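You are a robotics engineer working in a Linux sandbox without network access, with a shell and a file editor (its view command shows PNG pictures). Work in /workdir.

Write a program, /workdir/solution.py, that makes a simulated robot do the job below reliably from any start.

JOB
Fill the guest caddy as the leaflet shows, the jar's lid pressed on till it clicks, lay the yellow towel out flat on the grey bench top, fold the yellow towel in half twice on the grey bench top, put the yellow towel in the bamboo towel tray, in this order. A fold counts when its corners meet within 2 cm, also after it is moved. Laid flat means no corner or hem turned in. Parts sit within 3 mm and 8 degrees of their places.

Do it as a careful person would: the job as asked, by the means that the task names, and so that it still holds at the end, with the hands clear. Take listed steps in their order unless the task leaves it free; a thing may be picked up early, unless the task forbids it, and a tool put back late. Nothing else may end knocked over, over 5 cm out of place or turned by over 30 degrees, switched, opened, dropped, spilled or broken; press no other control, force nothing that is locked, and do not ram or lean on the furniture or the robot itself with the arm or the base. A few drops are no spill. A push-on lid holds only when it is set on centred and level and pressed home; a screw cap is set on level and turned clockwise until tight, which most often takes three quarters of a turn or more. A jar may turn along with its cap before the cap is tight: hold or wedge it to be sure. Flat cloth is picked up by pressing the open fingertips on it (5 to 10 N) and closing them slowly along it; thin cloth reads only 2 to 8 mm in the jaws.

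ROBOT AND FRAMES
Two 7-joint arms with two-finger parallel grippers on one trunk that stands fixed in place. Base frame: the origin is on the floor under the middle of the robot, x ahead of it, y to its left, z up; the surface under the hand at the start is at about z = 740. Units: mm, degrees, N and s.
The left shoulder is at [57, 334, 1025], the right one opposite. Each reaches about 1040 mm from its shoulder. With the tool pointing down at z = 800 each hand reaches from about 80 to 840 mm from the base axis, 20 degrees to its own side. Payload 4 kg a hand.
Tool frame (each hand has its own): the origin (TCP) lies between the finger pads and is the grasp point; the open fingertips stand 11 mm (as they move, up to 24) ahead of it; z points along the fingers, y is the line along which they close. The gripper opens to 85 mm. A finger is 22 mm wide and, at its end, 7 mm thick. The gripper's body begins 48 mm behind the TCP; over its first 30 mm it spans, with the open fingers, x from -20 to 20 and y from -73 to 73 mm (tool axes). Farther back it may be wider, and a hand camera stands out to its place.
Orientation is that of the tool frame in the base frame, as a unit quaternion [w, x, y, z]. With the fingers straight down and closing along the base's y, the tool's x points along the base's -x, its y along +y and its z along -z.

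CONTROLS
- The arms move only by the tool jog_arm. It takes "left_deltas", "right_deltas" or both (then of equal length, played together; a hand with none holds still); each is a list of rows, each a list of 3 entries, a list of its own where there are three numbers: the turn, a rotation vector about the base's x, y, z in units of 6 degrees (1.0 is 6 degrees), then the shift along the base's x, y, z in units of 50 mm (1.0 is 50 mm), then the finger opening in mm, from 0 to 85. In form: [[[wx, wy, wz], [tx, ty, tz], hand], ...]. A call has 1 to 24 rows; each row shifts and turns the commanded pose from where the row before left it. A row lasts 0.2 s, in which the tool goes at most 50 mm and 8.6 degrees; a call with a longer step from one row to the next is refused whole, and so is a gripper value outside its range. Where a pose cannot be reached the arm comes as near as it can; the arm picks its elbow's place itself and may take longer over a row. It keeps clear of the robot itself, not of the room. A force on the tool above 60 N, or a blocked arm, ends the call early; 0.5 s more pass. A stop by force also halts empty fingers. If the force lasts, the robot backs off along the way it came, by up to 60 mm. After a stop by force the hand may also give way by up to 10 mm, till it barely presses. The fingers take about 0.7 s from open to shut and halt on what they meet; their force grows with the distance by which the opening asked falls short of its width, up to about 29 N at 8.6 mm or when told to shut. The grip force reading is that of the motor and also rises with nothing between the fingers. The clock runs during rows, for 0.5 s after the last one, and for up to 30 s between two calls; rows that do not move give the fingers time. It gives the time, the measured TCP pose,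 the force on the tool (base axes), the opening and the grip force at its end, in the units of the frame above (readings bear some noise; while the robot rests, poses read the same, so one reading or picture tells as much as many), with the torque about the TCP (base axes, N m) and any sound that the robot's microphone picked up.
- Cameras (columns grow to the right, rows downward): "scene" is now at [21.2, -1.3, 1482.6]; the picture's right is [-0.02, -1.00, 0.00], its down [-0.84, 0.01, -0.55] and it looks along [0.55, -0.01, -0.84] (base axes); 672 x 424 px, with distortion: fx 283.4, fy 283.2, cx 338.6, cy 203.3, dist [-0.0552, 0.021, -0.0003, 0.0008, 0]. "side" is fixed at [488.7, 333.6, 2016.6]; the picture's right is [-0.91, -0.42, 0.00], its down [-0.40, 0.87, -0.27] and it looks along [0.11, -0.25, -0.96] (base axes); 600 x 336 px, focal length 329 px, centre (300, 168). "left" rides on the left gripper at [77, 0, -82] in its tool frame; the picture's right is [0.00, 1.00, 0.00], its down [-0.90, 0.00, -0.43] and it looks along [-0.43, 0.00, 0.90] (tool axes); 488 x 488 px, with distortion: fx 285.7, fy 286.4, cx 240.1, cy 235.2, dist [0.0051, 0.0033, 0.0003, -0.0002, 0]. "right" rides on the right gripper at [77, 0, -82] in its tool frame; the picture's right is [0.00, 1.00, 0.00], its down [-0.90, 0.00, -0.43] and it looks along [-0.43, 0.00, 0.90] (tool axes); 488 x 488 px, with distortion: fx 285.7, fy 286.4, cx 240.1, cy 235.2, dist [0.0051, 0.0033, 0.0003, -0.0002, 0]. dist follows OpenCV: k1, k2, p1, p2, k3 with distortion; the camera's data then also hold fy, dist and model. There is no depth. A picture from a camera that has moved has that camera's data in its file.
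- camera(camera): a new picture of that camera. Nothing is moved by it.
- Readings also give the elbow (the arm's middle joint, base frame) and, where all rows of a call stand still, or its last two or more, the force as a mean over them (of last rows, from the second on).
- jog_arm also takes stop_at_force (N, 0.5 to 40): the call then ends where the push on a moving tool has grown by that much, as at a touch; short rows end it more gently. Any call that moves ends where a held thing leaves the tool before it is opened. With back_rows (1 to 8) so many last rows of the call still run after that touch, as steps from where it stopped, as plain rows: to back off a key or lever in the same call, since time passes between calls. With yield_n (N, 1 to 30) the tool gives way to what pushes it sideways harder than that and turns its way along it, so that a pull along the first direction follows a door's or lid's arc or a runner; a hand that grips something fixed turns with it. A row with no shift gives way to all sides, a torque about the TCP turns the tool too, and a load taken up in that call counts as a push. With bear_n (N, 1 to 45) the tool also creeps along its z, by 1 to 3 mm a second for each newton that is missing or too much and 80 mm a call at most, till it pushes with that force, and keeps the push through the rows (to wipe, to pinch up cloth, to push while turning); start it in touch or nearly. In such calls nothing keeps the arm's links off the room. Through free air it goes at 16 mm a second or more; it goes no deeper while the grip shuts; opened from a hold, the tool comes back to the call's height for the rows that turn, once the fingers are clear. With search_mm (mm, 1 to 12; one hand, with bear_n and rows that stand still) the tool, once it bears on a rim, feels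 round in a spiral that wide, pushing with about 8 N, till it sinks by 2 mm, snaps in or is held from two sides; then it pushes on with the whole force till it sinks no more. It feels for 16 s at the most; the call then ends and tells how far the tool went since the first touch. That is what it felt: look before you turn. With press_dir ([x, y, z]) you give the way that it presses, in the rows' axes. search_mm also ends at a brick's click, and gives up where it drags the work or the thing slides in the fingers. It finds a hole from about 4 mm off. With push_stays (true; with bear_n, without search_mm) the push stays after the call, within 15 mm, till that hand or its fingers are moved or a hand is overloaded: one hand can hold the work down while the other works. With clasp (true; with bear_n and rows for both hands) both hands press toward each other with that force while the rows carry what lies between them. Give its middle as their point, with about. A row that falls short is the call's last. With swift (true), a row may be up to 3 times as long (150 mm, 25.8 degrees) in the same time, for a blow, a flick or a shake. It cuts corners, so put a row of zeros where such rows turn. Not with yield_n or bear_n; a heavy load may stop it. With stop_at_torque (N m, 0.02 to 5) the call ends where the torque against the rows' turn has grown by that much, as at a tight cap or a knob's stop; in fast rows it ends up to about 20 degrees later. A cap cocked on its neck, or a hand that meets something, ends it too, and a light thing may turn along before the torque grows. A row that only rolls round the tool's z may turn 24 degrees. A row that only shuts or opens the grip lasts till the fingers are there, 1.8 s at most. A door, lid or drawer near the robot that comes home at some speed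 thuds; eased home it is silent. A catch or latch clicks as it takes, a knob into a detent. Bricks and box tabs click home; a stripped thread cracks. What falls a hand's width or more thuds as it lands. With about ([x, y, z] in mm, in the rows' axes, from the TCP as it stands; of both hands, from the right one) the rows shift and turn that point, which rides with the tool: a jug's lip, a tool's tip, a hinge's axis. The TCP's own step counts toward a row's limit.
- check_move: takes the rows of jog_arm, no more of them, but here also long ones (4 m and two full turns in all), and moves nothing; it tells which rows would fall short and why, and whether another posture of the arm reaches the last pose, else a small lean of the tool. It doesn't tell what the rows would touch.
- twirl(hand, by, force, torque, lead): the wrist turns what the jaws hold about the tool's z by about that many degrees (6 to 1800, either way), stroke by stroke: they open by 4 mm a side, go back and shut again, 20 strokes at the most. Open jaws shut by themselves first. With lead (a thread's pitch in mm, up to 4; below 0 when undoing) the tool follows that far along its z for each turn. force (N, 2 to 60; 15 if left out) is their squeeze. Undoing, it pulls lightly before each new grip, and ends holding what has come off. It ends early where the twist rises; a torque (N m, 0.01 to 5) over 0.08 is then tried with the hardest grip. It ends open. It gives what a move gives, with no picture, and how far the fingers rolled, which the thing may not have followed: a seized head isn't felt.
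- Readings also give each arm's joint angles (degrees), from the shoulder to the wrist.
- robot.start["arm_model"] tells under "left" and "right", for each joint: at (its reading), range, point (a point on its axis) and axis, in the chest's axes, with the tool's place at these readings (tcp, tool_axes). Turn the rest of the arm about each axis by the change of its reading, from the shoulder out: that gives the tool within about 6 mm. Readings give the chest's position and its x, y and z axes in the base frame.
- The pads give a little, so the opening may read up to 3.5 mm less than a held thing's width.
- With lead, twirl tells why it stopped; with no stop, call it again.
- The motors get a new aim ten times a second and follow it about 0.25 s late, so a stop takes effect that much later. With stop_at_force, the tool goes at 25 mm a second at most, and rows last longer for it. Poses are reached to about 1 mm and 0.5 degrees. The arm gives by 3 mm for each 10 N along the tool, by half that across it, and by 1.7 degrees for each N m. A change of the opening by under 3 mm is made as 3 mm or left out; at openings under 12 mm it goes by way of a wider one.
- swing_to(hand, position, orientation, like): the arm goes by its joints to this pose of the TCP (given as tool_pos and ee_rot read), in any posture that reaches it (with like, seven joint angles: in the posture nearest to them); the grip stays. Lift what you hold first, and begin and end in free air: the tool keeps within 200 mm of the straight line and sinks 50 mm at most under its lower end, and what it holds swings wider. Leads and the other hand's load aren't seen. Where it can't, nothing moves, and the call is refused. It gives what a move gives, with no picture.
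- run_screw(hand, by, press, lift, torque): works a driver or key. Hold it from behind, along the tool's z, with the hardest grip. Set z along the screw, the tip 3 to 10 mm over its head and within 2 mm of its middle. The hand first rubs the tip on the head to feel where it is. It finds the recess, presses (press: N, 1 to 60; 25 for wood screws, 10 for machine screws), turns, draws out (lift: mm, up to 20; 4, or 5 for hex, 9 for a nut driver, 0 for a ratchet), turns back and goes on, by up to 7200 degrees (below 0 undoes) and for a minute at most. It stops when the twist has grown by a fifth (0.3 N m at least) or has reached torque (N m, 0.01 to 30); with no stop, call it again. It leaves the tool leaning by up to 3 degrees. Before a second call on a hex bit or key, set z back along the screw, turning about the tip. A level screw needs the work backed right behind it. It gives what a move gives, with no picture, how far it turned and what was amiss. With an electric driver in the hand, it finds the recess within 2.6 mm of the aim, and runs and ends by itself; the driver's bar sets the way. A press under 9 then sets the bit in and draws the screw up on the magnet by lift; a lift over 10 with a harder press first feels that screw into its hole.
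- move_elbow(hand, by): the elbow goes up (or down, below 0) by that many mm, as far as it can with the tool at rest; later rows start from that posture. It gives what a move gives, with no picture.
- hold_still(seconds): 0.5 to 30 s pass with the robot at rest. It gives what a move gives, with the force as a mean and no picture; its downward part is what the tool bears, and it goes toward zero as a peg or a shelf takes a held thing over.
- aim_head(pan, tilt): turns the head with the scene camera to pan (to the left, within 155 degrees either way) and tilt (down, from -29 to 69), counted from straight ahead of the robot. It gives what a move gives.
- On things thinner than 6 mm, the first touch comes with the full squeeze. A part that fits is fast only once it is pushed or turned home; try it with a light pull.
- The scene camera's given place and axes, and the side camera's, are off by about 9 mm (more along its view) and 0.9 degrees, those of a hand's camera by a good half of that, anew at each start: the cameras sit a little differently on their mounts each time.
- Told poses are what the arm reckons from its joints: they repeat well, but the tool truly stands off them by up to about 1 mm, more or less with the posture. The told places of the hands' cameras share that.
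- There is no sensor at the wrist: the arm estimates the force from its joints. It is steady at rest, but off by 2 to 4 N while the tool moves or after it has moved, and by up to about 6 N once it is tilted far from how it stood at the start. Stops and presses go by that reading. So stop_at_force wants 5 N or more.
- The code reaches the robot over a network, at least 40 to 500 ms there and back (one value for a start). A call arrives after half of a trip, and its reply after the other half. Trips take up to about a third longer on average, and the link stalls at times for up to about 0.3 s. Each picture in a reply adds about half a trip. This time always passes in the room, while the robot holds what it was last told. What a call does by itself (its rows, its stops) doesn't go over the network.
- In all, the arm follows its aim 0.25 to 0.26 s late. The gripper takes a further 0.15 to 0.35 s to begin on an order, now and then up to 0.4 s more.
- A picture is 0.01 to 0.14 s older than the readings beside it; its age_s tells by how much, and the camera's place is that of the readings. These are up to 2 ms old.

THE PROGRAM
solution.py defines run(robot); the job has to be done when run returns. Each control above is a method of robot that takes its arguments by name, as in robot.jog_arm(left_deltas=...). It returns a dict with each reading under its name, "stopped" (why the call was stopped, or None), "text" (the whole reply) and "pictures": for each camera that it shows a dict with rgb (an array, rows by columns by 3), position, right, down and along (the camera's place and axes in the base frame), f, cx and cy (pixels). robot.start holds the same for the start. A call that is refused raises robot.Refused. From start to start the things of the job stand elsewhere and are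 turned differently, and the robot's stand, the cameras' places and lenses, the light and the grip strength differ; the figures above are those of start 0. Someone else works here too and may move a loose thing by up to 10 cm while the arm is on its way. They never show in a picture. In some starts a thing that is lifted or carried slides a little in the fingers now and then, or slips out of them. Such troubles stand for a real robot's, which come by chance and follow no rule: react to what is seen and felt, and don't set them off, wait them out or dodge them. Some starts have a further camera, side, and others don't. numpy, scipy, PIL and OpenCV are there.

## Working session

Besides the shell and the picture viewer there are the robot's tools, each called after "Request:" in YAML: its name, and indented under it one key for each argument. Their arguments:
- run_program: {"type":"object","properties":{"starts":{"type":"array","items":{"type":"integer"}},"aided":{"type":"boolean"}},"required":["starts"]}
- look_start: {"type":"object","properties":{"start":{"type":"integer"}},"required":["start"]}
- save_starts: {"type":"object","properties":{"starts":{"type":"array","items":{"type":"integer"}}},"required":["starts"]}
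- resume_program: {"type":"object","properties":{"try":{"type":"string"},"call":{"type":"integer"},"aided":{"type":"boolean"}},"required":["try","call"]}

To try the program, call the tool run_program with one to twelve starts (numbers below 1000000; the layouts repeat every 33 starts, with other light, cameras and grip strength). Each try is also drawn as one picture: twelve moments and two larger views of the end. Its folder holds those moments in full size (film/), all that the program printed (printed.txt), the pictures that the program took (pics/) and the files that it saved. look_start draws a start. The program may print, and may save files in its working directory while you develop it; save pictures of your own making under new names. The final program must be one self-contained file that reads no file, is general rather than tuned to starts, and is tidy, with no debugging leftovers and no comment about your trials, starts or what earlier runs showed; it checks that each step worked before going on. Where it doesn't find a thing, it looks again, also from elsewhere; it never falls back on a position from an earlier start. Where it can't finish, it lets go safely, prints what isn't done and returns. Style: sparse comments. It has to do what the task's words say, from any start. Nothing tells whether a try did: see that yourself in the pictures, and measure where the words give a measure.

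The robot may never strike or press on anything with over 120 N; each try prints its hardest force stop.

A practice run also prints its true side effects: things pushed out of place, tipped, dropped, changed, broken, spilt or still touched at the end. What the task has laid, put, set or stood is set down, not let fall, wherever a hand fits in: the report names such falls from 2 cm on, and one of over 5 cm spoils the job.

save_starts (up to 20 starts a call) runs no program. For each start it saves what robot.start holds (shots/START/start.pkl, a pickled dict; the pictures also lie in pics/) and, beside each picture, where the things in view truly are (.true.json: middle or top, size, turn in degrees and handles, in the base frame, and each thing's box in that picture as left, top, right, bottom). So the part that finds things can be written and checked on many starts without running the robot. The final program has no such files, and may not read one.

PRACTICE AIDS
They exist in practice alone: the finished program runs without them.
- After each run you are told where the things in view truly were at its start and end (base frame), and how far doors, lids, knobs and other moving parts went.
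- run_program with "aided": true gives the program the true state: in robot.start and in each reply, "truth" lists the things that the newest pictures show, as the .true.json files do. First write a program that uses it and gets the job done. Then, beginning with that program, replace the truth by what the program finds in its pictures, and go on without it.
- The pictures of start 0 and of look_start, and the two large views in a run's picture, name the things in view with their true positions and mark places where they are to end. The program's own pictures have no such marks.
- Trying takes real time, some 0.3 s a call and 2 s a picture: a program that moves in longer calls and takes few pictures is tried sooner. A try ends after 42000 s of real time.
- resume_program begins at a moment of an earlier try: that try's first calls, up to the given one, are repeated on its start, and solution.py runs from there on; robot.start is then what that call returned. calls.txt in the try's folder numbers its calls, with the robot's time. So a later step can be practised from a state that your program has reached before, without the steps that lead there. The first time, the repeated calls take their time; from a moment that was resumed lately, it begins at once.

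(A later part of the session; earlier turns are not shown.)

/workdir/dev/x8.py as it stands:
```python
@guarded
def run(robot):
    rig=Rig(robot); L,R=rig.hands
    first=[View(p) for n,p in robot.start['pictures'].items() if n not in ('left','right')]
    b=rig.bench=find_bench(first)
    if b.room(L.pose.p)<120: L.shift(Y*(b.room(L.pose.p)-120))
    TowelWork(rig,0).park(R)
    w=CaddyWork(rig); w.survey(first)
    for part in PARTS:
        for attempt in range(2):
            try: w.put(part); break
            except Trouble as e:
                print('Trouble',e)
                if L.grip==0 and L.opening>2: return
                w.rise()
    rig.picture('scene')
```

View /workdir/v/a.png

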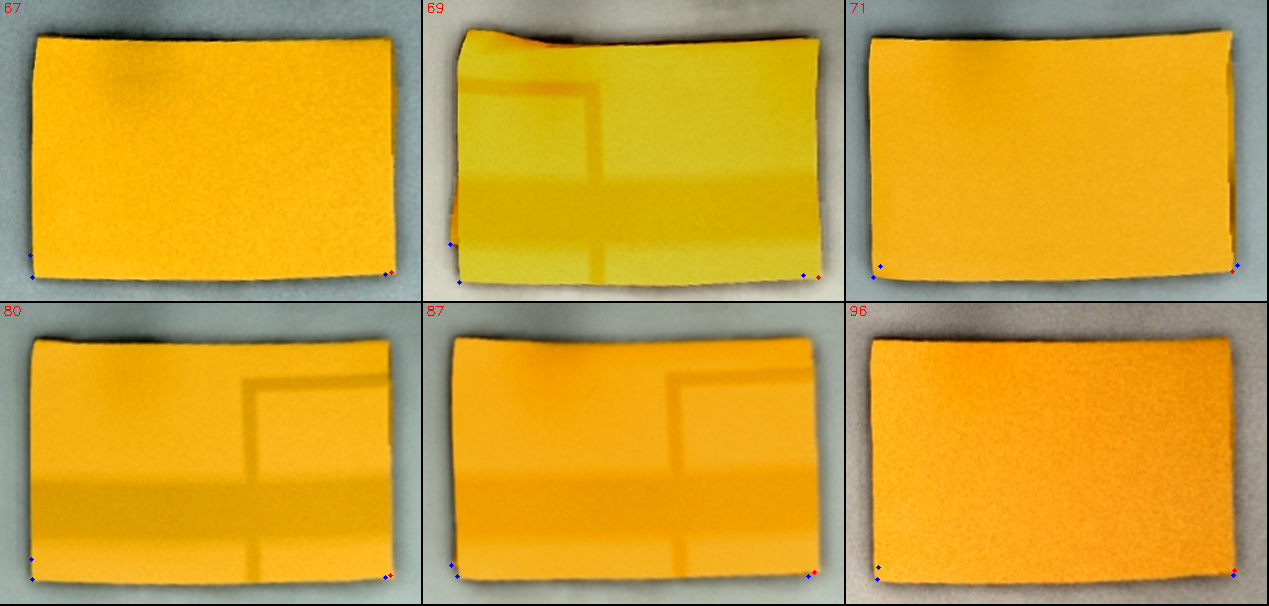

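```bash
cd /workdir/dev; ls; wc -l p*.py x30.py x8.py dev_common.py; cat p10_core.py
```

```text
base0.py
build.sh
c.sh
cal0.npy
cal1.npy
dev_common.py
exp.py
fake15.py
fake3.py
fake30.py
fake8.py
g.sh
geo0.py
kin0.py
last.py
lg.sh
mock.py
mockall.sh
mont.py
none.py
off.py
old2_p50.py
old3_p50.py
old4_p50.py
old4_p55.py
old5_p10.py
old5_p50.py
old5_p55.py
old_p50.py
ov.py
p10_core.py
p20_vision.py
p25_bench.py
p30_parts.py
p35_caddy.py
p40_outline.py
p50_cloth.py
p55_towel.py
pick.py
prof.py
sheet.py
strip.py
t1.py
t10.py
t11.py
t12.py
t13.py
t14.py
t15.py
t2.py
t20.py
t3.py
t4.py
t5.py
t6.py
t7.py
t8.py
t9.py
tl.py
x1.py
x10.py
x11.py
x12.py
x13.py
x14.py
x15.py
x16.py
x17.py
x18.py
x19.py
x2.py
x20.py
x21.py
x22.py
x23.py
x24.py
x25.py
x3.py
x30.py
x4.py
x5.py
x6.py
x7.py
x8.py
x9.py
xl.py
xlib.py
  480 p10_core.py
  142 p20_vision.py
   20 p25_bench.py
  229 p30_parts.py
  285 p35_caddy.py
  124 p40_outline.py
  188 p50_cloth.py
  305 p55_towel.py
   17 pick.py
    6 prof.py
   27 x30.py
   16 x8.py
   65 dev_common.py
 1904 total
"""Fills the guest caddy, then lays out, folds and puts away the yellow towel.

Lengths are in mm and angles in degrees, in the base frame unless a name says otherwise.
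"""
import copy
import functools
import itertools
from collections import namedtuple

import cv2
import numpy as np
from scipy.ndimage import gaussian_filter1d, maximum_filter1d, minimum_filter1d
from scipy.optimize import least_squares
from scipy.spatial.transform import Rotation

X, Y, Z = np.eye(3)
DOWN = np.diag([-1.0, 1.0, -1.0])
BENCH_WIDTH, BENCH_DEPTH = 1140.0, 780.0
CAMERA_AT = np.array([77.0, 0.0, -82.0])
CAMERA_TILT = 25.5
JOINT_STEP = 10.0
TOOL_BALLS = np.array([[0, 0, -260, 48], [0, 0, -210, 46], [0, 0, -165, 46], [0, 0, -120, 42], [0, 30, -70, 36],
                       [0, -30, -70, 36], [0, 22, -20, 22], [0, -22, -20, 22], [0, 14, 10, 15], [0, -14, 10, 15],
                       [82, 0, -93, 32], [52, 24, -180, 28], [52, -24, -180, 28]], float)


class Trouble(Exception):
    """A step did not work out."""


# ---------------------------------------------------------------- geometry

def vec(*parts):
    return np.hstack(parts).astype(float)


def norm(v):
    return float(np.linalg.norm(v))


def unit(v):
    return np.asarray(v, float) / max(norm(v), 1e-9)


def turn(axis, degrees):
    return cv2.Rodrigues(np.asarray(axis, float) * np.radians(degrees))[0]


def rotvec(R):
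    return Rotation.from_matrix(R).as_rotvec(degrees=True)


def heading(v):
    return float(np.degrees(np.arctan2(v[1], v[0])))


def toward(degrees):
    return turn(Z, degrees) @ X


def wrap(degrees, period=360.0):
    return (degrees + period / 2) % period - period / 2


def orthonormal(M):
    u, _, v = np.linalg.svd(M)
    return u @ v


def facing(yaw, pitch=0.0):
    """Tool axes with the camera behind a hand that faces yaw; pitch swings the fingers forward."""
    return turn(Z, yaw) @ turn(Y, -pitch) @ DOWN


def tip_ahead(opening):
    return float(np.interp(opening, [0, 20, 40, 60, 85], [24, 24, 22.5, 19, 11]))


class Pose(namedtuple("Pose", "p R")):
    def __matmul__(self, other):
        return Pose(self.p + self.R @ other.p, self.R @ other.R)

    def inverse(self):
        return Pose(-self.R.T @ self.p, self.R.T)

    def apply(self, points):
        return np.asarray(points, float) @ self.R.T + self.p

    def shifted(self, by):
        return Pose(self.p + by, self.R)

    def at_height(self, z):
        return Pose(vec(self.p[:2], z), self.R)

    def blend(self, other, t):
        return Pose(self.p + t * (other.p - self.p), turn(rotvec(other.R @ self.R.T), t) @ self.R)

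    def steps_to(self, other, step, angle):
        return max(norm(other.p - self.p) / step, norm(rotvec(other.R @ self.R.T)) / angle)

    @property
    def yaw(self):
        return heading(self.R[:, 0])


def standing(x, y, z, yaw=0.0):
    return Pose(vec(x, y, z), turn(Z, yaw))


# ---------------------------------------------------------------- arms

class Chain:
    """Kinematics of one arm."""

    def __init__(self, model, chest):
        self.limits = np.array(model["range"], float)
        self.at = np.array(model["at"], float)
        self.points = np.array(model["point"], float) + chest
        self.axes = np.array([unit(a) for a in model["axis"]])
        self.tool = Pose(vec(model["tcp"]) + chest, orthonormal(np.array(model["tool_axes"]).T))
        self.upright, points, axes = self.forward(np.zeros(7))
        self.signs = np.sign(axes.sum(1))
        self.shoulder = vec(points[0, :2], points[1, 2])
        self.lengths = np.diff(vec(points[1::2, 2], self.upright.p[2]))

    def forward(self, q):
        R, t, points, axes = np.eye(3), np.zeros(3), [], []
        for point, axis, angle in zip(self.points, self.axes, q - self.at):
            points.append(R @ point + t)
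            axes.append(R @ axis)
            R = R @ turn(axis, angle)
            t = points[-1] - R @ point
        return Pose(t, R) @ self.tool, np.array(points), np.array(axes)

    def settle(self, q, goal, rounds):
        """Least joint motion onto a pose, as the arm's own controller makes it."""
        for _ in range(rounds):
            pose, points, axes = self.forward(q)
            error = np.concatenate([goal.p - pose.p, 300 * cv2.Rodrigues(goal.R @ pose.R.T)[0].ravel()])
            if norm(error) < 1:
                break
            J = np.vstack([np.cross(axes, pose.p - points).T, 300 * axes.T])
            q = q + np.degrees(J.T @ np.linalg.solve(J @ J.T + 50 * np.eye(6), error))
        return q, norm(error)

    def follow(self, q, poses):
        """Joint angles along straight moves through the poses, or None if out of reach."""
        track, here = [q], self.forward(q)[0]
        for goal in poses:
            count = int(here.steps_to(goal, 40, 10)) + 1
            for i in range(count):
                q, error = self.settle(q, here.blend(goal, (i + 1) / count), 5)
                if error > 3:
                    return None
                track.append(q)
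            here = goal
        return track

    def stations(self, q, poses):
        """Joint angles at each of the poses in turn."""
        return [q := self.follow(q, [pose])[-1] for pose in poses]

    def postures(self, goal):
        """Joint angles that reach a pose, for several places of the elbow."""
        upper, fore, hand = self.lengths
        wrist = goal.p - hand * goal.R[:, 2] - self.shoulder
        span = norm(wrist)
        if not 240 < span < upper + fore - 0.5:
            return
        along = wrist / span
        up = unit(Z - along * along[2])
        foot = (upper ** 2 - fore ** 2 + span ** 2) / (2 * span)
        for swivel in range(-75, 76, 15):
            elbow = along * foot + turn(along, swivel) @ up * np.sqrt(upper ** 2 - foot ** 2)
            u, f = unit(elbow), unit(wrist - elbow)
            bend = np.degrees(np.arccos(np.clip(u @ f, -1, 1)))
            x = unit(f - u * (u @ f))
            shoulder = np.column_stack([x, np.cross(u, x), u])
            rest = (shoulder @ turn(Y, bend)).T @ goal.R @ self.upright.R.T
            for a, b in itertools.product(self.twists(shoulder), self.twists(rest)):
                q = wrap(vec(a, bend, b) * self.signs)
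                if self.margin(q) > 0 and abs(q[0]) < 120 and abs(q[2]) < 130:
                    q, error = self.settle(q, goal, 8)
                    if error < 3:
                        yield q

    @staticmethod
    def twists(R):
        a = vec(heading(R[:2, 2]), np.degrees(np.arccos(np.clip(R[2, 2], -1, 1))), heading((-R[2, 0], R[2, 1])))
        return a, a * [1, -1, 1] + [180, 0, 180]

    def margin(self, q):
        return min((q - self.limits[:, 0]).min(), (self.limits[:, 1] - q).min())

    def body(self, q):
        """Balls (x, y, z, radius) that stand for the arm and its gripper."""
        pose, points, _ = self.forward(q)
        links = np.vstack([np.linspace(self.shoulder, points[3], 7)[:-1], np.linspace(points[3], points[5], 6)])
        return np.vstack([np.c_[links, np.full(12, 48.0)], np.c_[pose.apply(TOOL_BALLS[:, :3]), TOOL_BALLS[:, 3]]])


def apart(a, b):
    return float((np.linalg.norm(a[:, None, :3] - b[:, :3], axis=2) - a[:, 3:] - b[:, 3]).min())


class Hand:
    """One arm and its gripper."""

    def __init__(self, rig, name):
        self.rig, self.name = rig, name
        self.side = 1 if name == "left" else -1
        self.chain = Chain(rig.state["arm_model"][name], vec(rig.state["chest position"]))
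        self.grip = 85.0 if self.opening > 80 else 0.0
        self.mount, self.grey = np.zeros(6), None

    def reading(self, key):
        return self.rig.state[f"{self.name}_{key}"]

    @property
    def pose(self):
        w, x, y, z = self.reading("ee_rot")
        return Pose(vec(self.reading("tool_pos")), Rotation.from_quat([x, y, z, w]).as_matrix())

    @property
    def joints(self):
        return vec(self.reading("joint angles"))

    @property
    def opening(self):
        return self.reading("opening")

    @property
    def force(self):
        return vec(self.reading("contact_force"))

    def awkwardness(self, q):
        bench = self.rig.bench
        pose, points, _ = self.chain.forward(q)
        elbow, wrist = points[3], points[5]
        gap = min(*bench.room([elbow, wrist, *pose.apply([[0, 0, -150], CAMERA_AT])]) - [50, 46, 42, 25],
                  min(elbow[2], wrist[2]) - bench.z - 100)
        balls = pose.apply(TOOL_BALLS[:, :3])
        near = min([(shape.distance(at, balls) - TOOL_BALLS[:, 3]).min() for shape, at in self.rig.obstacles], default=np.inf)
        return (max(0, 40 - gap) ** 2 / 120 + max(0, 18 - near) ** 2 / 25
                + max(0, 14 - self.chain.margin(q)) ** 2 / 12 + max(0, 10 - abs(q[1])) / 10
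                + max(0, 210 - norm(elbow[:2])) / 10 + max(0, 130 - self.side * elbow[1]) / 40)

    def strain(self, track):
        """How awkward a run of postures is, not counting a way out of the first; from 10 on it is not safe."""
        if track is None:
            return np.inf
        costs = [self.awkwardness(q) for q in track]
        while len(costs) > 1 and costs[1] < costs[0] + 0.05:
            del costs[0]
        jump = np.abs(np.diff(track, axis=0)).max() if len(track) > 1 else 0
        return max(costs) + max(0, jump - 22) / 3

    def eased(self, pose, axis=None):
        """The pose, leant about the fingertips just enough to be well within reach."""
        upper, fore, hand = self.chain.lengths
        tips = pose.apply([0, 0, 24])
        axis = unit(np.cross(tips - self.chain.shoulder, Z)) if axis is None else axis
        for lean in sorted(range(-60, 80, 2), key=abs):
            R = turn(axis, lean) @ pose.R
            wrist = tips - (hand + 24) * R[:, 2] - self.chain.shoulder
            span = norm(wrist)
            if 290 < span < 708:
                inner = np.degrees(np.arccos((span ** 2 + fore ** 2 - upper ** 2) / (2 * span * fore)))
                forearm = turn(unit(np.cross(Z, wrist)), inner) @ unit(wrist)
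                if forearm @ R[:, 2] > np.cos(np.radians(103)):
                    return Pose(tips - 24 * R[:, 2], R)
        return pose

    def clear(self, track):
        """Whether a run of postures keeps away from the other arm as it stands."""
        other = self.rig.other(self)
        there = other.chain.body(other.joints)
        gaps = [apart(self.chain.body(q), there) for q in track]
        return min(gaps) > min(12, gaps[0] - 2)

    def ways(self, poses, limit=10.0):
        """Strain and first joint angles of the ways through the poses, best first."""
        found = []
        for q in self.chain.postures(poses[0]):
            if (q[5] > -25 or self.joints[5] < 0) and self.awkwardness(q) < limit:
                strain = max(self.awkwardness(q), self.strain(self.chain.follow(q, poses[1:])))
                if strain < limit:
                    found.append((strain, q))
        return sorted(found, key=lambda way: way[0] + norm(way[1] - self.joints) / 400)

    def can_swing(self, a, b):
        track = [a + (b - a) * t for t in np.linspace(0, 1, int(np.abs(b - a).max() / 10) + 2)]
        places = np.array([self.chain.forward(q)[0].p for q in track])
        line = np.linspace(places[0], places[-1], len(places))
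        return (self.strain(track) < 10 and self.clear(track) and (places - line)[:, 2].min() > -20
                and np.linalg.norm(places - line, axis=1).max() < 70)

    def swing(self, goal, q):
        x, y, z, w = Rotation.from_matrix(goal.R).as_quat()
        self.rig.call("swing_to", hand=self.name, position=goal.p.tolist(), orientation=[w, x, y, z], like=q.tolist())
        if self.rig.stopped:
            raise Trouble(self.rig.stopped)

    def swing_route(self, a, b, depth=3):
        """Postures that keep a swing from a to b near the straight line."""
        if self.can_swing(a, b):
            return [b]
        if depth == 0:
            return None
        middle = (a + b) / 2
        place = (self.chain.forward(a)[0].p + self.chain.forward(b)[0].p) / 2
        middle, error = self.chain.settle(middle, Pose(place, self.chain.forward(middle)[0].R), 12)
        if error > 3:
            return None
        first, second = self.swing_route(a, middle, depth - 1), self.swing_route(middle, b, depth - 1)
        return first and second and first + second

    def route(self, goal, then=(), heed=True):
        """Strain, arrival posture and swings (none for a straight move) of the best way to a pose."""
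        track = self.chain.follow(self.joints, [goal])
        best = np.inf, None, []
        if track is not None and (not heed or self.clear(track)):
            best = max(self.strain(track), self.strain(self.chain.follow(track[-1], then))), track[-1], []
        for strain, q in self.ways([goal, *then], min(10, best[0] - 1.5)) if best[0] > 2 else ():
            swings = self.swing_route(self.joints, q) if heed else [q]
            if swings:
                return strain + 1.5, q, swings
        return best

    def travel(self, goal, then=(), grip=None):
        """Goes through free air to a pose, in a posture that also suits the poses after it."""
        strain, _, swings = self.route(goal, then)
        if strain >= 10:
            raise Trouble(f"the {self.name} hand has no safe way to {goal.p.round()}")
        for q in swings:
            self.swing(goal if q is swings[-1] else self.chain.forward(q)[0], q)
        if not swings:
            self.move(goal, grip=grip)
        elif grip is not None:
            self.set_grip(grip)

    def move(self, *poses, grip=None, **options):
        if grip is not None:
            self.grip = float(grip)
        self.rig.move({self: poses}, **options)

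    def shift(self, by, **options):
        self.move(self.pose.shifted(by), **options)

    def home_in(self, goal, within=0.45, tries=5):
        for _ in range(tries):
            if norm((self.pose.p - goal.p)[:2]) < within and self.pose.steps_to(goal, 1.5, 0.5) < 1:
                return
            self.move(goal)

        if opening != self.grip:
            self.grip = float(opening)
            self.stay(1)

    def stay(self, rows, **options):
        self.rig.play({self: [(self.pose, self.grip)] * rows}, **options)

    def park(self):
        self.travel(self.eased(Pose(self.rig.bench.at(170, self.side * 360, 280), facing(self.side * 80))))

    def look(self):
        view = View(self.rig.picture(self.name), self)
        if self.grey is None:
            self.grey = view.grey(self.rig.bench)
        return view

    def look_at(self, target, yaw, pitch, distance):
        """Takes a picture with a point in the middle of the part that the fingers leave free."""
        for aside, more in itertools.product((0, -25, 25, -50, 50), (0, 12, -12, 24)):
            R = facing(yaw + aside, pitch + more)
            pose = Pose(target - R @ (CAMERA_AT + distance * turn(Y, -10) @ Z), R)
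            if self.route(pose)[0] < 5:
                self.travel(pose, grip=85)
                return self.look()
        raise Trouble(f"the {self.name} hand cannot look at {target.round()}")


class Rig:
    """The robot, with its newest readings."""

    def __init__(self, robot):
        self.robot = robot
        self.state = dict(robot.start)
        self.stopped, self.text = None, ""
        self.bench, self.obstacles = None, []
        self.hands = self.left, self.right = Hand(self, "left"), Hand(self, "right")

    def call(self, control, **arguments):
        try:
            reply = getattr(self.robot, control)(**arguments)
        except self.robot.Refused as refusal:
            raise Trouble(f"{control} was refused: {refusal}") from refusal
        self.state.update(reply)
        self.stopped, self.text = reply.get("stopped"), reply.get("text", "")
        return reply

    def picture(self, camera):
        return self.call("camera", camera=camera)["pictures"][camera]

    def wait(self, seconds):
        self.call("hold_still", seconds=seconds)

    def other(self, hand):
        return self.left if hand is self.right else self.right

    def play(self, tracks, **options):
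        """Plays a list of (pose, opening) for each hand, one entry to a row."""
        rows = {}
        for hand, track in tracks.items():
            before = [hand.pose] + [pose for pose, _ in track]
            rows[f"{hand.name}_deltas"] = [
                [(rotvec(b.R @ a.R.T) / 6).tolist(), ((b.p - a.p) / 50).tolist(), float(np.clip(opening, 0, 85))]
                for a, (b, opening) in zip(before, track)]
            hand.grip = float(track[-1][1])
        for first in range(0, len(track), 24):
            self.call("jog_arm", **{key: value[first:first + 24] for key, value in rows.items()}, **options)
            if self.stopped:
                break

    def move(self, paths, step=40.0, angle=8.0, may_stop=False, roughly=False, **options):
        """Moves the hands together, in straight lines through equally many poses."""
        paths = {hand: [hand.pose, *path] for hand, path in paths.items()}
        legs = [max(path[i].steps_to(path[i + 1], step, angle) for path in paths.values())
                for i in range(len(next(iter(paths.values()))) - 1)]
        marks = np.cumsum([0, *np.maximum(legs, 1e-6)])

        def pose_at(hand, time):
            t = np.interp(time, marks, np.arange(len(marks)))
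            i = min(int(t), len(legs) - 1)
            return paths[hand][i].blend(paths[hand][i + 1], t - i)

        # Rows that ask for fast joints make the arm throw its elbow outward, so they are shortened.
        times = np.linspace(0, marks[-1], int(np.ceil(marks[-1])) + 1)
        effort = np.ones(len(times) - 1)
        for hand in paths:
            track = [hand.joints]
            for time in times[1:]:
                track.append(hand.chain.settle(track[-1], pose_at(hand, time), 5)[0])
            effort = np.maximum(effort, np.abs(np.diff(track, axis=0)).max(1) / JOINT_STEP)
        spent = np.cumsum([0, *np.minimum(effort, 4)])
        times = np.interp(np.linspace(0, spent[-1], int(np.ceil(spent[-1] - 1e-6)) + 1)[1:], spent, times)
        self.play({hand: [(pose_at(hand, time), hand.grip) for time in times] for hand in paths}, **options)
        if self.stopped and not may_stop and "stop_at_force" not in options:
            raise Trouble(self.stopped)
        short = {hand: path[-1:] for hand, path in paths.items() if hand.pose.steps_to(path[-1], 15, 6) > 1}
        if short and not (self.stopped or roughly or "bear_n" in options):
            self.move(short, step, angle, may_stop, True, **options)
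            for hand, (goal,) in short.items():
                if not self.stopped and hand.pose.steps_to(goal, 15, 6) > 1:
                    raise Trouble(f"the {hand.name} hand fell short of {goal.p.round()}")


class Bench:
    """The bench top, which has walls at its sides and back."""

    def __init__(self, front, left, z):
        self.front, self.left, self.z = front, left, z

    @property
    def right(self):
        return self.left - BENCH_WIDTH

    @property
    def middle(self):
        return self.left - BENCH_WIDTH / 2

    def at(self, x, y, height=0.0):
        return vec(self.front + x, self.middle + y, self.z + height)

    def room(self, points):
        """How far points are from the walls, and from whatever leans on the back one."""
        x, y, z = np.transpose(points)
        back = self.front + np.minimum(BENCH_DEPTH, 585 + 0.7 * (z - self.z))
        return np.minimum(BENCH_WIDTH / 2 - abs(y - self.middle), back - x)
```

```bash
cd /workdir/dev; cat p55_towel.py; cat x30.py
```

```text
# ---------------------------------------------------------------- the towel

HEM_RANGE = 35.0, 140.0
SKEW, FOLD_TILT, BERTH_YAW = 18.0, 48.0, -36.0
HALVED_DEPTH = 198.0


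class TowelWork(Fingers):
    def __init__(self, rig, caddy):
        super().__init__(rig)
        self.bench, self.caddy = rig.bench, caddy
        self.left, self.right = rig.hands
        self.tray = self.lane = self.tip = None
        rig.obstacles = [(FULL_CADDY, caddy)]

    def at(self, x, y):
        """A point so far in from the bench's front edge and to the left of the free lane's middle."""
        return vec(self.bench.front + x, self.lane + y)

    # ---- looking

    def find_tray(self):
        places = [self.bench.at(*place) for place in ((420, -420), (300, -380), (400, -250))]
        for place in ([self.tray.p] if self.tray else []) + places:
            sighting = search(BAMBOO, [self.right.look_at(place, -40, 0, 400)], standing(0, 0, self.bench.z))
            report("tray", BAMBOO, sighting)
            if sighting.good and sighting.seen > 0.8:
                self.tray = standing(*sighting.pose.p, wrap(sighting.pose.yaw, 180))
                return
        raise Trouble("the towel tray was not found")

    def prepare(self):
        """Finds the tray and picks the lane between it and the caddy."""
        self.left.park()
        self.find_tray()
        low, high = self.tray.apply(BAMBOO.points)[:, 1].max(), self.caddy.apply(CADDY.points)[:, 1].min()
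        self.lane = min((low + high) / 2, low + TOWEL_SHORT / 2 + 60)

    def glance(self, hand, centre, yaw, height):
        eye = vec(centre, self.bench.z + height)
        poses = [hand.eased(Pose(eye + back * unit(self.at(250, 0) - centre) @ np.eye(2, 3) - 15 * toward(yaw), facing(yaw + aside, -8)))
                 for back in (0, 70, 140) for aside in (0, 25, -25, 50, -50)]
        hand.travel(next((pose for pose in poses if hand.route(pose)[0] < 6), poses[0]), grip=85)
        view = hand.look()
        view.hide(self.caddy.apply(FULL_CADDY.solids[1]))
        return view

    def survey(self, hand, centre, yaw, height, thickness=3.0, whole=True):
        """The towel's outline; more pictures are taken where it is missing or runs out of sight."""
        views, elsewhere = [], [self.at(*place) for place in ((380, 100), (200, -200), (150, 200))]
        while True:
            views.append(self.glance(hand, centre, yaw, height))
            outline = see_towel(views, self.bench, self.bench.z + thickness)
            note(views[-1], outline)
            if outline is None:
                if not elsewhere:
                    raise Trouble("the towel was not found")
                centre, height = elsewhere.pop(0), 400
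            elif whole and outline.blind.any() and len(views) < 3:
                centre = (outline.rim[outline.blind].mean(0) * 2 + outline.middle) / 3
            else:
                return outline

    # ---- laying it flat

    def abreast(self, stations, span, inward, y=0.0):
        """A path for two corners side by side; inward is the left one's, and the right one's mirrors it."""
        return lambda hold: [hold.pinch.spot(self.at(x, y + hold.hand.side * (span + more) / 2), height, hold.hand.side * inward)
                             for x, height, more in stations]

    @staticmethod
    def on_corner(corner, creased):
        """The pinches that may take a corner, best first."""
        sides = (-1, 1) if norm(corner.sides[0]) > min(60, norm(corner.sides[1])) else (1, -1)
        return [Pinch.across(corner)] * creased + [Pinch.on_hem(corner, side) for side in sides]

    def take_corner(self, hand, path, corners):
        try:
            self.pinch(path, *[{hand: pinch} for corner in corners for pinch in self.on_corner(corner, True)], tries=1)
        except Missed:
            self.release(hand)
            self.pinch(path, *[{hand: pinch} for corner in corners for pinch in self.on_corner(corner, False)])

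    def trail(self, corners):
        """Lifts the towel by one of the corners and lays it down in a line behind the right hand."""
        end = vec(self.bench.front + 100, self.bench.middle - 470)
        lines = [heading(self.bench.at(x, 0)[:2] - end) for x in range(150, 400, 20)]
        line = max(lines, key=lambda line: min(norm(end + 540 * flat(line) - self.caddy.p[:2]), 190) + line / 90)

        def path(hold):
            return [Spot(hold.pinch.p, 150, hold.pinch.along),
                    *[hold.pinch.spot(end + run * flat(line), height, line) for run, height in ((490, 500), (255, 255), (30, 30), (0, 14))]]

        self.take_corner(self.right, path, corners)
        self.carry(path, slice(2), step=40)
        self.rig.wait(1)
        self.carry(path, slice(2, None))
        return end + 390 * flat(line)

    def lay_diagonal(self, tip):
        """With one corner held, takes the opposite one and lays the diagonal so that the other two show."""
        span = np.hypot(TOWEL_SHORT, TOWEL_LONG) - 12
        path = self.abreast([(220, 200, -20), (280, 310, -15), (280, 310, 0), (350, 270, 0), (230, 150, 0), (100, 35, 0), (70, 14, 0)],
                            span, -90, -10)
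        self.take_corner(self.left, path, [tip])
        self.carry(path, slice(2))
        self.carry(self.abreast([(280, 310, 45)], span, -90, -10), step=3, stop_at_force=5)
        report("span", norm(self.holds[self.left].place - self.holds[self.right].place))
        self.carry(path, slice(2, 3))
        self.shake(45 * Z)
        self.carry(path, slice(3, 4))
        self.rig.wait(1)
        self.carry(path, slice(4, None), step=25)

    def lay_flat(self, pinches, away):
        """Hangs the towel by a short hem and lays it down along the lane."""
        stations = ([(200, 200, -25), (80, 420, -15), (30, 400, -4), (65, 335, -4), (420, 60, -4), (495, 14, -4)] if away else
                    [(250, 220, -25), (470, 410, -15), (505, 395, -4), (475, 335, -4), (125, 60, -4), (55, 14, -4)])
        path = self.abreast(stations, TOWEL_SHORT, -135 if away else -45)
        self.pinch(path, pinches)
        self.carry(path, slice(3))
        self.rig.wait(1)
        self.carry(path, slice(3, None), step=25)
        self.release(*self.rig.hands)

    def open_up(self, outline, attempt):
        """From any heap to a towel that lies roughly flat."""
        def promise(corner):
            return norm(corner.p - outline.middle) - 2 * abs(corner.angle - 90) if self.tip is None else -norm(corner.p - self.tip)

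        corners = sorted(outline.corners, key=promise, reverse=True)
        if not corners:
            raise Trouble("the towel shows no corner")
        self.tip = None
        tail = self.trail((corners[attempt % min(2, len(corners)):] + corners)[:3])
        held = self.holds[self.right].place
        tip = max(self.survey(self.left, tail, 70, 330, whole=False).corners, key=lambda c: norm(c.p - held), default=None)
        report("tip", tip and (tip.p, round(tip.angle), round(norm(tip.p - held))))
        if tip is None or norm(tip.p - held) < 400:
            self.tip = tip and tip.p
            raise Trouble("the towel was not held by a corner")
        self.lay_diagonal(tip)
        self.release(self.right)
        held = self.holds[self.left].place
        peaks = [c for c in self.survey(self.right, self.at(220, -20), -60, 400, whole=False).corners
                 if 215 < norm(c.p - held) < 310 and abs(c.angle - 90) < 25 and c.p[0] > held[0] + 100]
        report("peaks", [c.p - held for c in peaks])
        if not peaks:
            raise Trouble("no third corner showed")
        self.lay_flat({self.right: Pinch.on_hem(max(peaks, key=lambda c: c.p[1]), 1)}, away=True)

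    def lay_again(self, hems):
        a, b = max(hems, key=lambda hem: min(norm(hem[0].sides[1]), norm(hem[1].sides[0])))
        away = a.p[1] < b.p[1]
        first, second = (self.right, self.left) if away else (self.left, self.right)
        self.lay_flat({first: Pinch.on_hem(a, 1), second: Pinch.on_hem(b, -1)}, away)

    def smooth(self, quad):
        """Drags the towel by its near or its far corners, whichever have more room; that pulls it straight."""
        near = quad.points[:, 0].mean() > self.bench.front + np.mean(HEM_RANGE) + TOWEL_LONG / 2 - 10
        x = HEM_RANGE[0] + 24 if near else HEM_RANGE[1] + TOWEL_LONG - 24
        strokes = {}
        for hand, i in zip(self.rig.hands, (1, 2) if near else (0, 3)):
            inward = quad.corners[i].inward if quad.corners[i] else quad.yaw + 225 + 90 * i
            strokes[hand] = quad.points[i] + 34 * flat(inward), self.at(x, hand.side * (TOWEL_SHORT / 2 - 21))
        self.drag(strokes)

    def spread(self):
        """Works on the towel till it lies flat in the lane; gives its corners."""
        smoothed = laid = opened = 0
        for _ in range(14):
            self.left.park()
            outline = self.survey(self.right, self.at(280, 15), -90, 470)
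            quad = outline.quad()
            slack = np.array([TOWEL_LONG, TOWEL_SHORT] * 2) - quad.sides
            astray = quad.points.mean(0) - self.at(np.mean(HEM_RANGE) + TOWEL_LONG / 2, 0)
            report("quad", quad.points.round().astype(int).tolist(), [int(bool(c)) for c in quad.corners], round(quad.gap), slack.round(), astray.round(), round(quad.yaw), round(outline.area / TOWEL_LONG / TOWEL_SHORT, 2))
            if (all(quad.corners) and quad.gap < 7 + smoothed and slack.max() < 4 + 1.5 * smoothed and slack.min() > -15
                    and (np.abs(astray) < [75, 30]).all() and abs(quad.yaw) < 8):
                return quad
            try:
                if outline.area > 0.84 * TOWEL_LONG * TOWEL_SHORT and quad.sides[::2].mean() > 330 and smoothed < 2 + all(quad.corners):
                    smoothed += 1
                    self.smooth(quad)
                elif outline.short_hems() and laid < 2:
                    smoothed, laid = 0, laid + 1
                    self.lay_again(outline.short_hems())
                else:
                    smoothed, laid, opened = 0, 0, opened + 1
                    self.open_up(outline, (opened - 1) // 2)
            except Trouble as trouble:
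                report("Trouble", trouble)
                self.let_go()
        raise Trouble("the towel could not be laid flat")

    def let_go(self):
        """Lowers whatever is held onto the bench and opens the fingers."""
        full = [hold for hand, hold in self.holds.items() if hand.grip == 0 and hand.opening > 2.2]
        if full:
            middle = np.mean([hold.place for hold in full], axis=0)
            aloft = max(hold.hand.pose.p[2] for hold in full) > self.bench.z + 80
            aside = (np.clip(middle, self.at(150, -50), self.at(250, 50)) - middle) * aloft
            self.rig.move({hold.hand: [hold.pose(Spot(hold.place + aside, 25, heading(hold.along)))] for hold in full},
                          may_stop=True, roughly=True)
        if self.holds:
            self.release(*self.holds)

    # ---- folding

    def first_fold(self, quad, berth):
        """Pinches and path that lift the towel by its middle and lay it down halved, with its hems at the berth.

        The skew of the pinches sets the upper leaf a little to the left, which the second fold takes back."""
        left, right = quad.points[:2].mean(0), quad.points[2:].mean(0)
        across = unit(left - right)
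        yaw, half = heading(across) - 90, norm(left - right) / 2 - 13
        pinches = {hand: Pinch(middle - 15 * hand.side * across, yaw + SKEW, 3, 56, follow=False)
                   for hand, middle in zip(self.rig.hands, (left, right))}
        stations = ((-25, 205, 65), (-25, 175, 65), (35, 160, 65), (75, 140, 65), (115, 85, 50), (177, 14, 35), (197, 22, 35), (217, 60, 35))

        def path(hold):
            side = hold.hand.side * half
            between = (hold.pinch.p - side * across + berth.p[:2]) / 2 + side * flat((yaw + berth.yaw) / 2 + 90)
            return [Spot(hold.pinch.p, 70, yaw), Spot(hold.pinch.p, 205, yaw), Spot(between, 215, (yaw + berth.yaw) / 2, 30),
                    *[Spot(berth.apply([ahead, side, 0])[:2], height, berth.yaw, tilt) for ahead, height, tilt in stations]]

        return pinches, path

    def second_fold(self, start, goal):
        """Pinches and path that carry the near right corner, and the edge behind it, over onto the goal."""
        along = heading(goal - start)
        ahead, behind = flat(along), flat(along - 90)
        insets = {self.left: 15, self.right: HALVED_DEPTH - 30}
        pinches = {hand: Pinch(start + 32 * ahead + inset * behind, along, 6, 78, 5) for hand, inset in insets.items()}
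        stations = ((220, 35, 0, 0), (158, 100, 0, 0), (128, 92, 0.8, 0), (82, 45, 1, 3), (70, 20, 1, 3),
                    (44, 74, 1, 3), (19, 87, 1, 3), (38, 170, 0.4, 3))

        def path(hold):
            near = hold.hand is self.left
            return [Spot(goal - short * ahead + (insets[hold.hand] + aside) * behind, height + 8 * (not near), along, tilt * FOLD_TILT * near)
                    for short, height, tilt, aside in stations]

        return pinches, path

    def halve(self, quad):
        berth = standing(*self.bench.at(135, -125), BERTH_YAW)
        pinches, path = self.first_fold(quad, berth)
        self.pinch(path, pinches)
        self.carry(path, slice(4), step=30)
        self.rig.wait(1)
        self.carry(path, slice(4, 9), step=16)
        self.rig.play({hand: [(hand.pose, 24)] for hand in pinches})
        self.carry(path, slice(9, None), step=15)
        self.withdraw(*pinches)
        self.left.park()
        return self.survey(self.right, berth.apply([95, 0, 0])[:2], BERTH_YAW - 90, 330, 7).quad(BERTH_YAW)

    def quarter(self, quad, width):
        """Folds the halved towel, whose leaves are that wide, to the left."""
        end, start = quad.points[1:3]
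        goal = start + unit(end - start) * (norm(end - start) + width) / 2
        pinches, path = self.second_fold(start, goal)
        self.pinch(path, pinches)
        self.carry(path, slice(2), step=20)
        for hand in pinches:
            hand.look()
        self.carry(path, slice(2, 3), step=20)
        self.carry(path, slice(3, 5), step=15)
        # The leading finger stays while the other one draws back, then sweeps the turned-up edge over.
        self.rig.play({hand: [(hand.pose.shifted(-hold.along * (opening / 2 - 6) + Z * max(0, hold.along[2] * (opening - 12))), opening)
                              for opening in (24, 36, 48, 60, 70, 70, 70, 70)] for hand, hold in self.holds.items()})
        ahead = vec(unit(end - start), 0)
        self.rig.move({hand: [hand.eased(hand.pose.shifted(run * ahead + rise * Z)) for run, rise in ((45, 32), (70, 45))]
                       for hand in pinches}, step=8)
        self.carry(path, slice(7, None))
        self.holds.clear()
        self.left.park()
        return self.survey(self.right, (goal * 3 + start) / 4 + 95 * flat(quad.yaw), quad.yaw - 50, 230, 12).quad(quad.yaw)

    # ---- putting it away

    def bring_to_tray(self, quad):
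        """Slides the folded towel in front of the tray."""
        start, goal = quad.points.mean(0), self.tray.apply([-270, 0, 0])[:2]
        goal[0] = max(goal[0], self.bench.front + 125)
        corner = vec(goal[0], min(start[1], goal[1] + 260))
        self.slide(self.right, start, quad.yaw, [((start + corner) / 2, (quad.yaw + self.tray.yaw) / 2),
                                                 *[(corner + t * (goal - corner), self.tray.yaw) for t in (0, 0.33, 0.67, 1)]], 16)
        return self.survey(self.right, goal + (10, 0), -30, 230, 12).quad(self.tray.yaw)

    def put_away(self, quad):
        """Takes the folded towel by its far edge and draws it over the rim into the tray."""
        edge, back = quad.points[::3].mean(0), quad.yaw + 180

        def path(_):
            return [Spot(edge + 50 * flat(back), 48, back),
                    *[Spot(self.tray.apply([x, 0, 0])[:2], height, self.tray.yaw + 180)
                      for x, height in ((-170, 100), (-97, 115), (-42, 112), (3, 78), (42, 48), (60, 30))]]

        self.pinch(path, {self.right: Pinch(edge + 25 * flat(back), back, 12, 66, 11)})
        self.carry(path, slice(3), step=15)
        self.carry(path, slice(3, None), step=12)
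        self.release(self.right)
SHOW_TOWEL=True
def score(tag):
    t=TRUTH['yellow towel']; d=np.array(t['own_corners'],float)[:,:2]
    print('SCORE',tag,'t',RIG[0].state['time_s'],'open',t['lies_open'],'top',t['top_z'],'spread %.0f'%max(norm(a-b) for a in d for b in d),'pairs',sorted(round(norm(a-b)) for a,b in itertools.combinations(d,2))[:2],np.array(t['own_corners']).astype(int).tolist())
RIG=[]
def calibrate(rig,hand,caddy):
    manners=((-25,20),(25,-5),(70,22),(115,0)) if hand is rig.left else ((20,20),(65,32),(100,12))
    views=[hand.look_at(caddy.p,yaw,pitch,280) for yaw,pitch in manners]
    s=fit(CADDY,caddy,views,[.5,.5,0.3,0,0,.3],(9,7,5,4,3,2,1.5),mount_spread=[4,4,4,0.6,0.6,0.6]); report('calibration',CADDY,s,hand.mount)
def begin(robot):
    rig=Rig(robot); RIG.append(rig); b=rig.bench=truth_bench(robot); L,R=rig.hands
    if b.room(L.pose.p)<120: L.shift(Y*(b.room(L.pose.p)-120))
    c=TRUTH['walnut guest caddy']; caddy=standing(*c['centre'][:2],740,c['yaw'])
    R.park(); calibrate(rig,L,caddy); L.park(); calibrate(rig,R,caddy)
    w=TowelWork(rig,caddy); w.prepare()
    return rig,w,L,R
def show(tag,q): report(tag,q.points.round().astype(int).tolist(),q.sides.round(),round(min(q.gap,999))); score(tag)
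@guarded
def run(robot):
    rig,w,L,R=begin(robot)
    q=w.spread(); score('flat'); width=q.sides[1::2].mean()
    q=w.halve(q); show('fold1',q)
    q=w.quarter(q,width); show('fold2',q)
    q=w.bring_to_tray(q); show('slid',q)
    w.put_away(q)
    w.glance(R,w.tray.p[:2],-40,250); score('tray')
CAP=520
```

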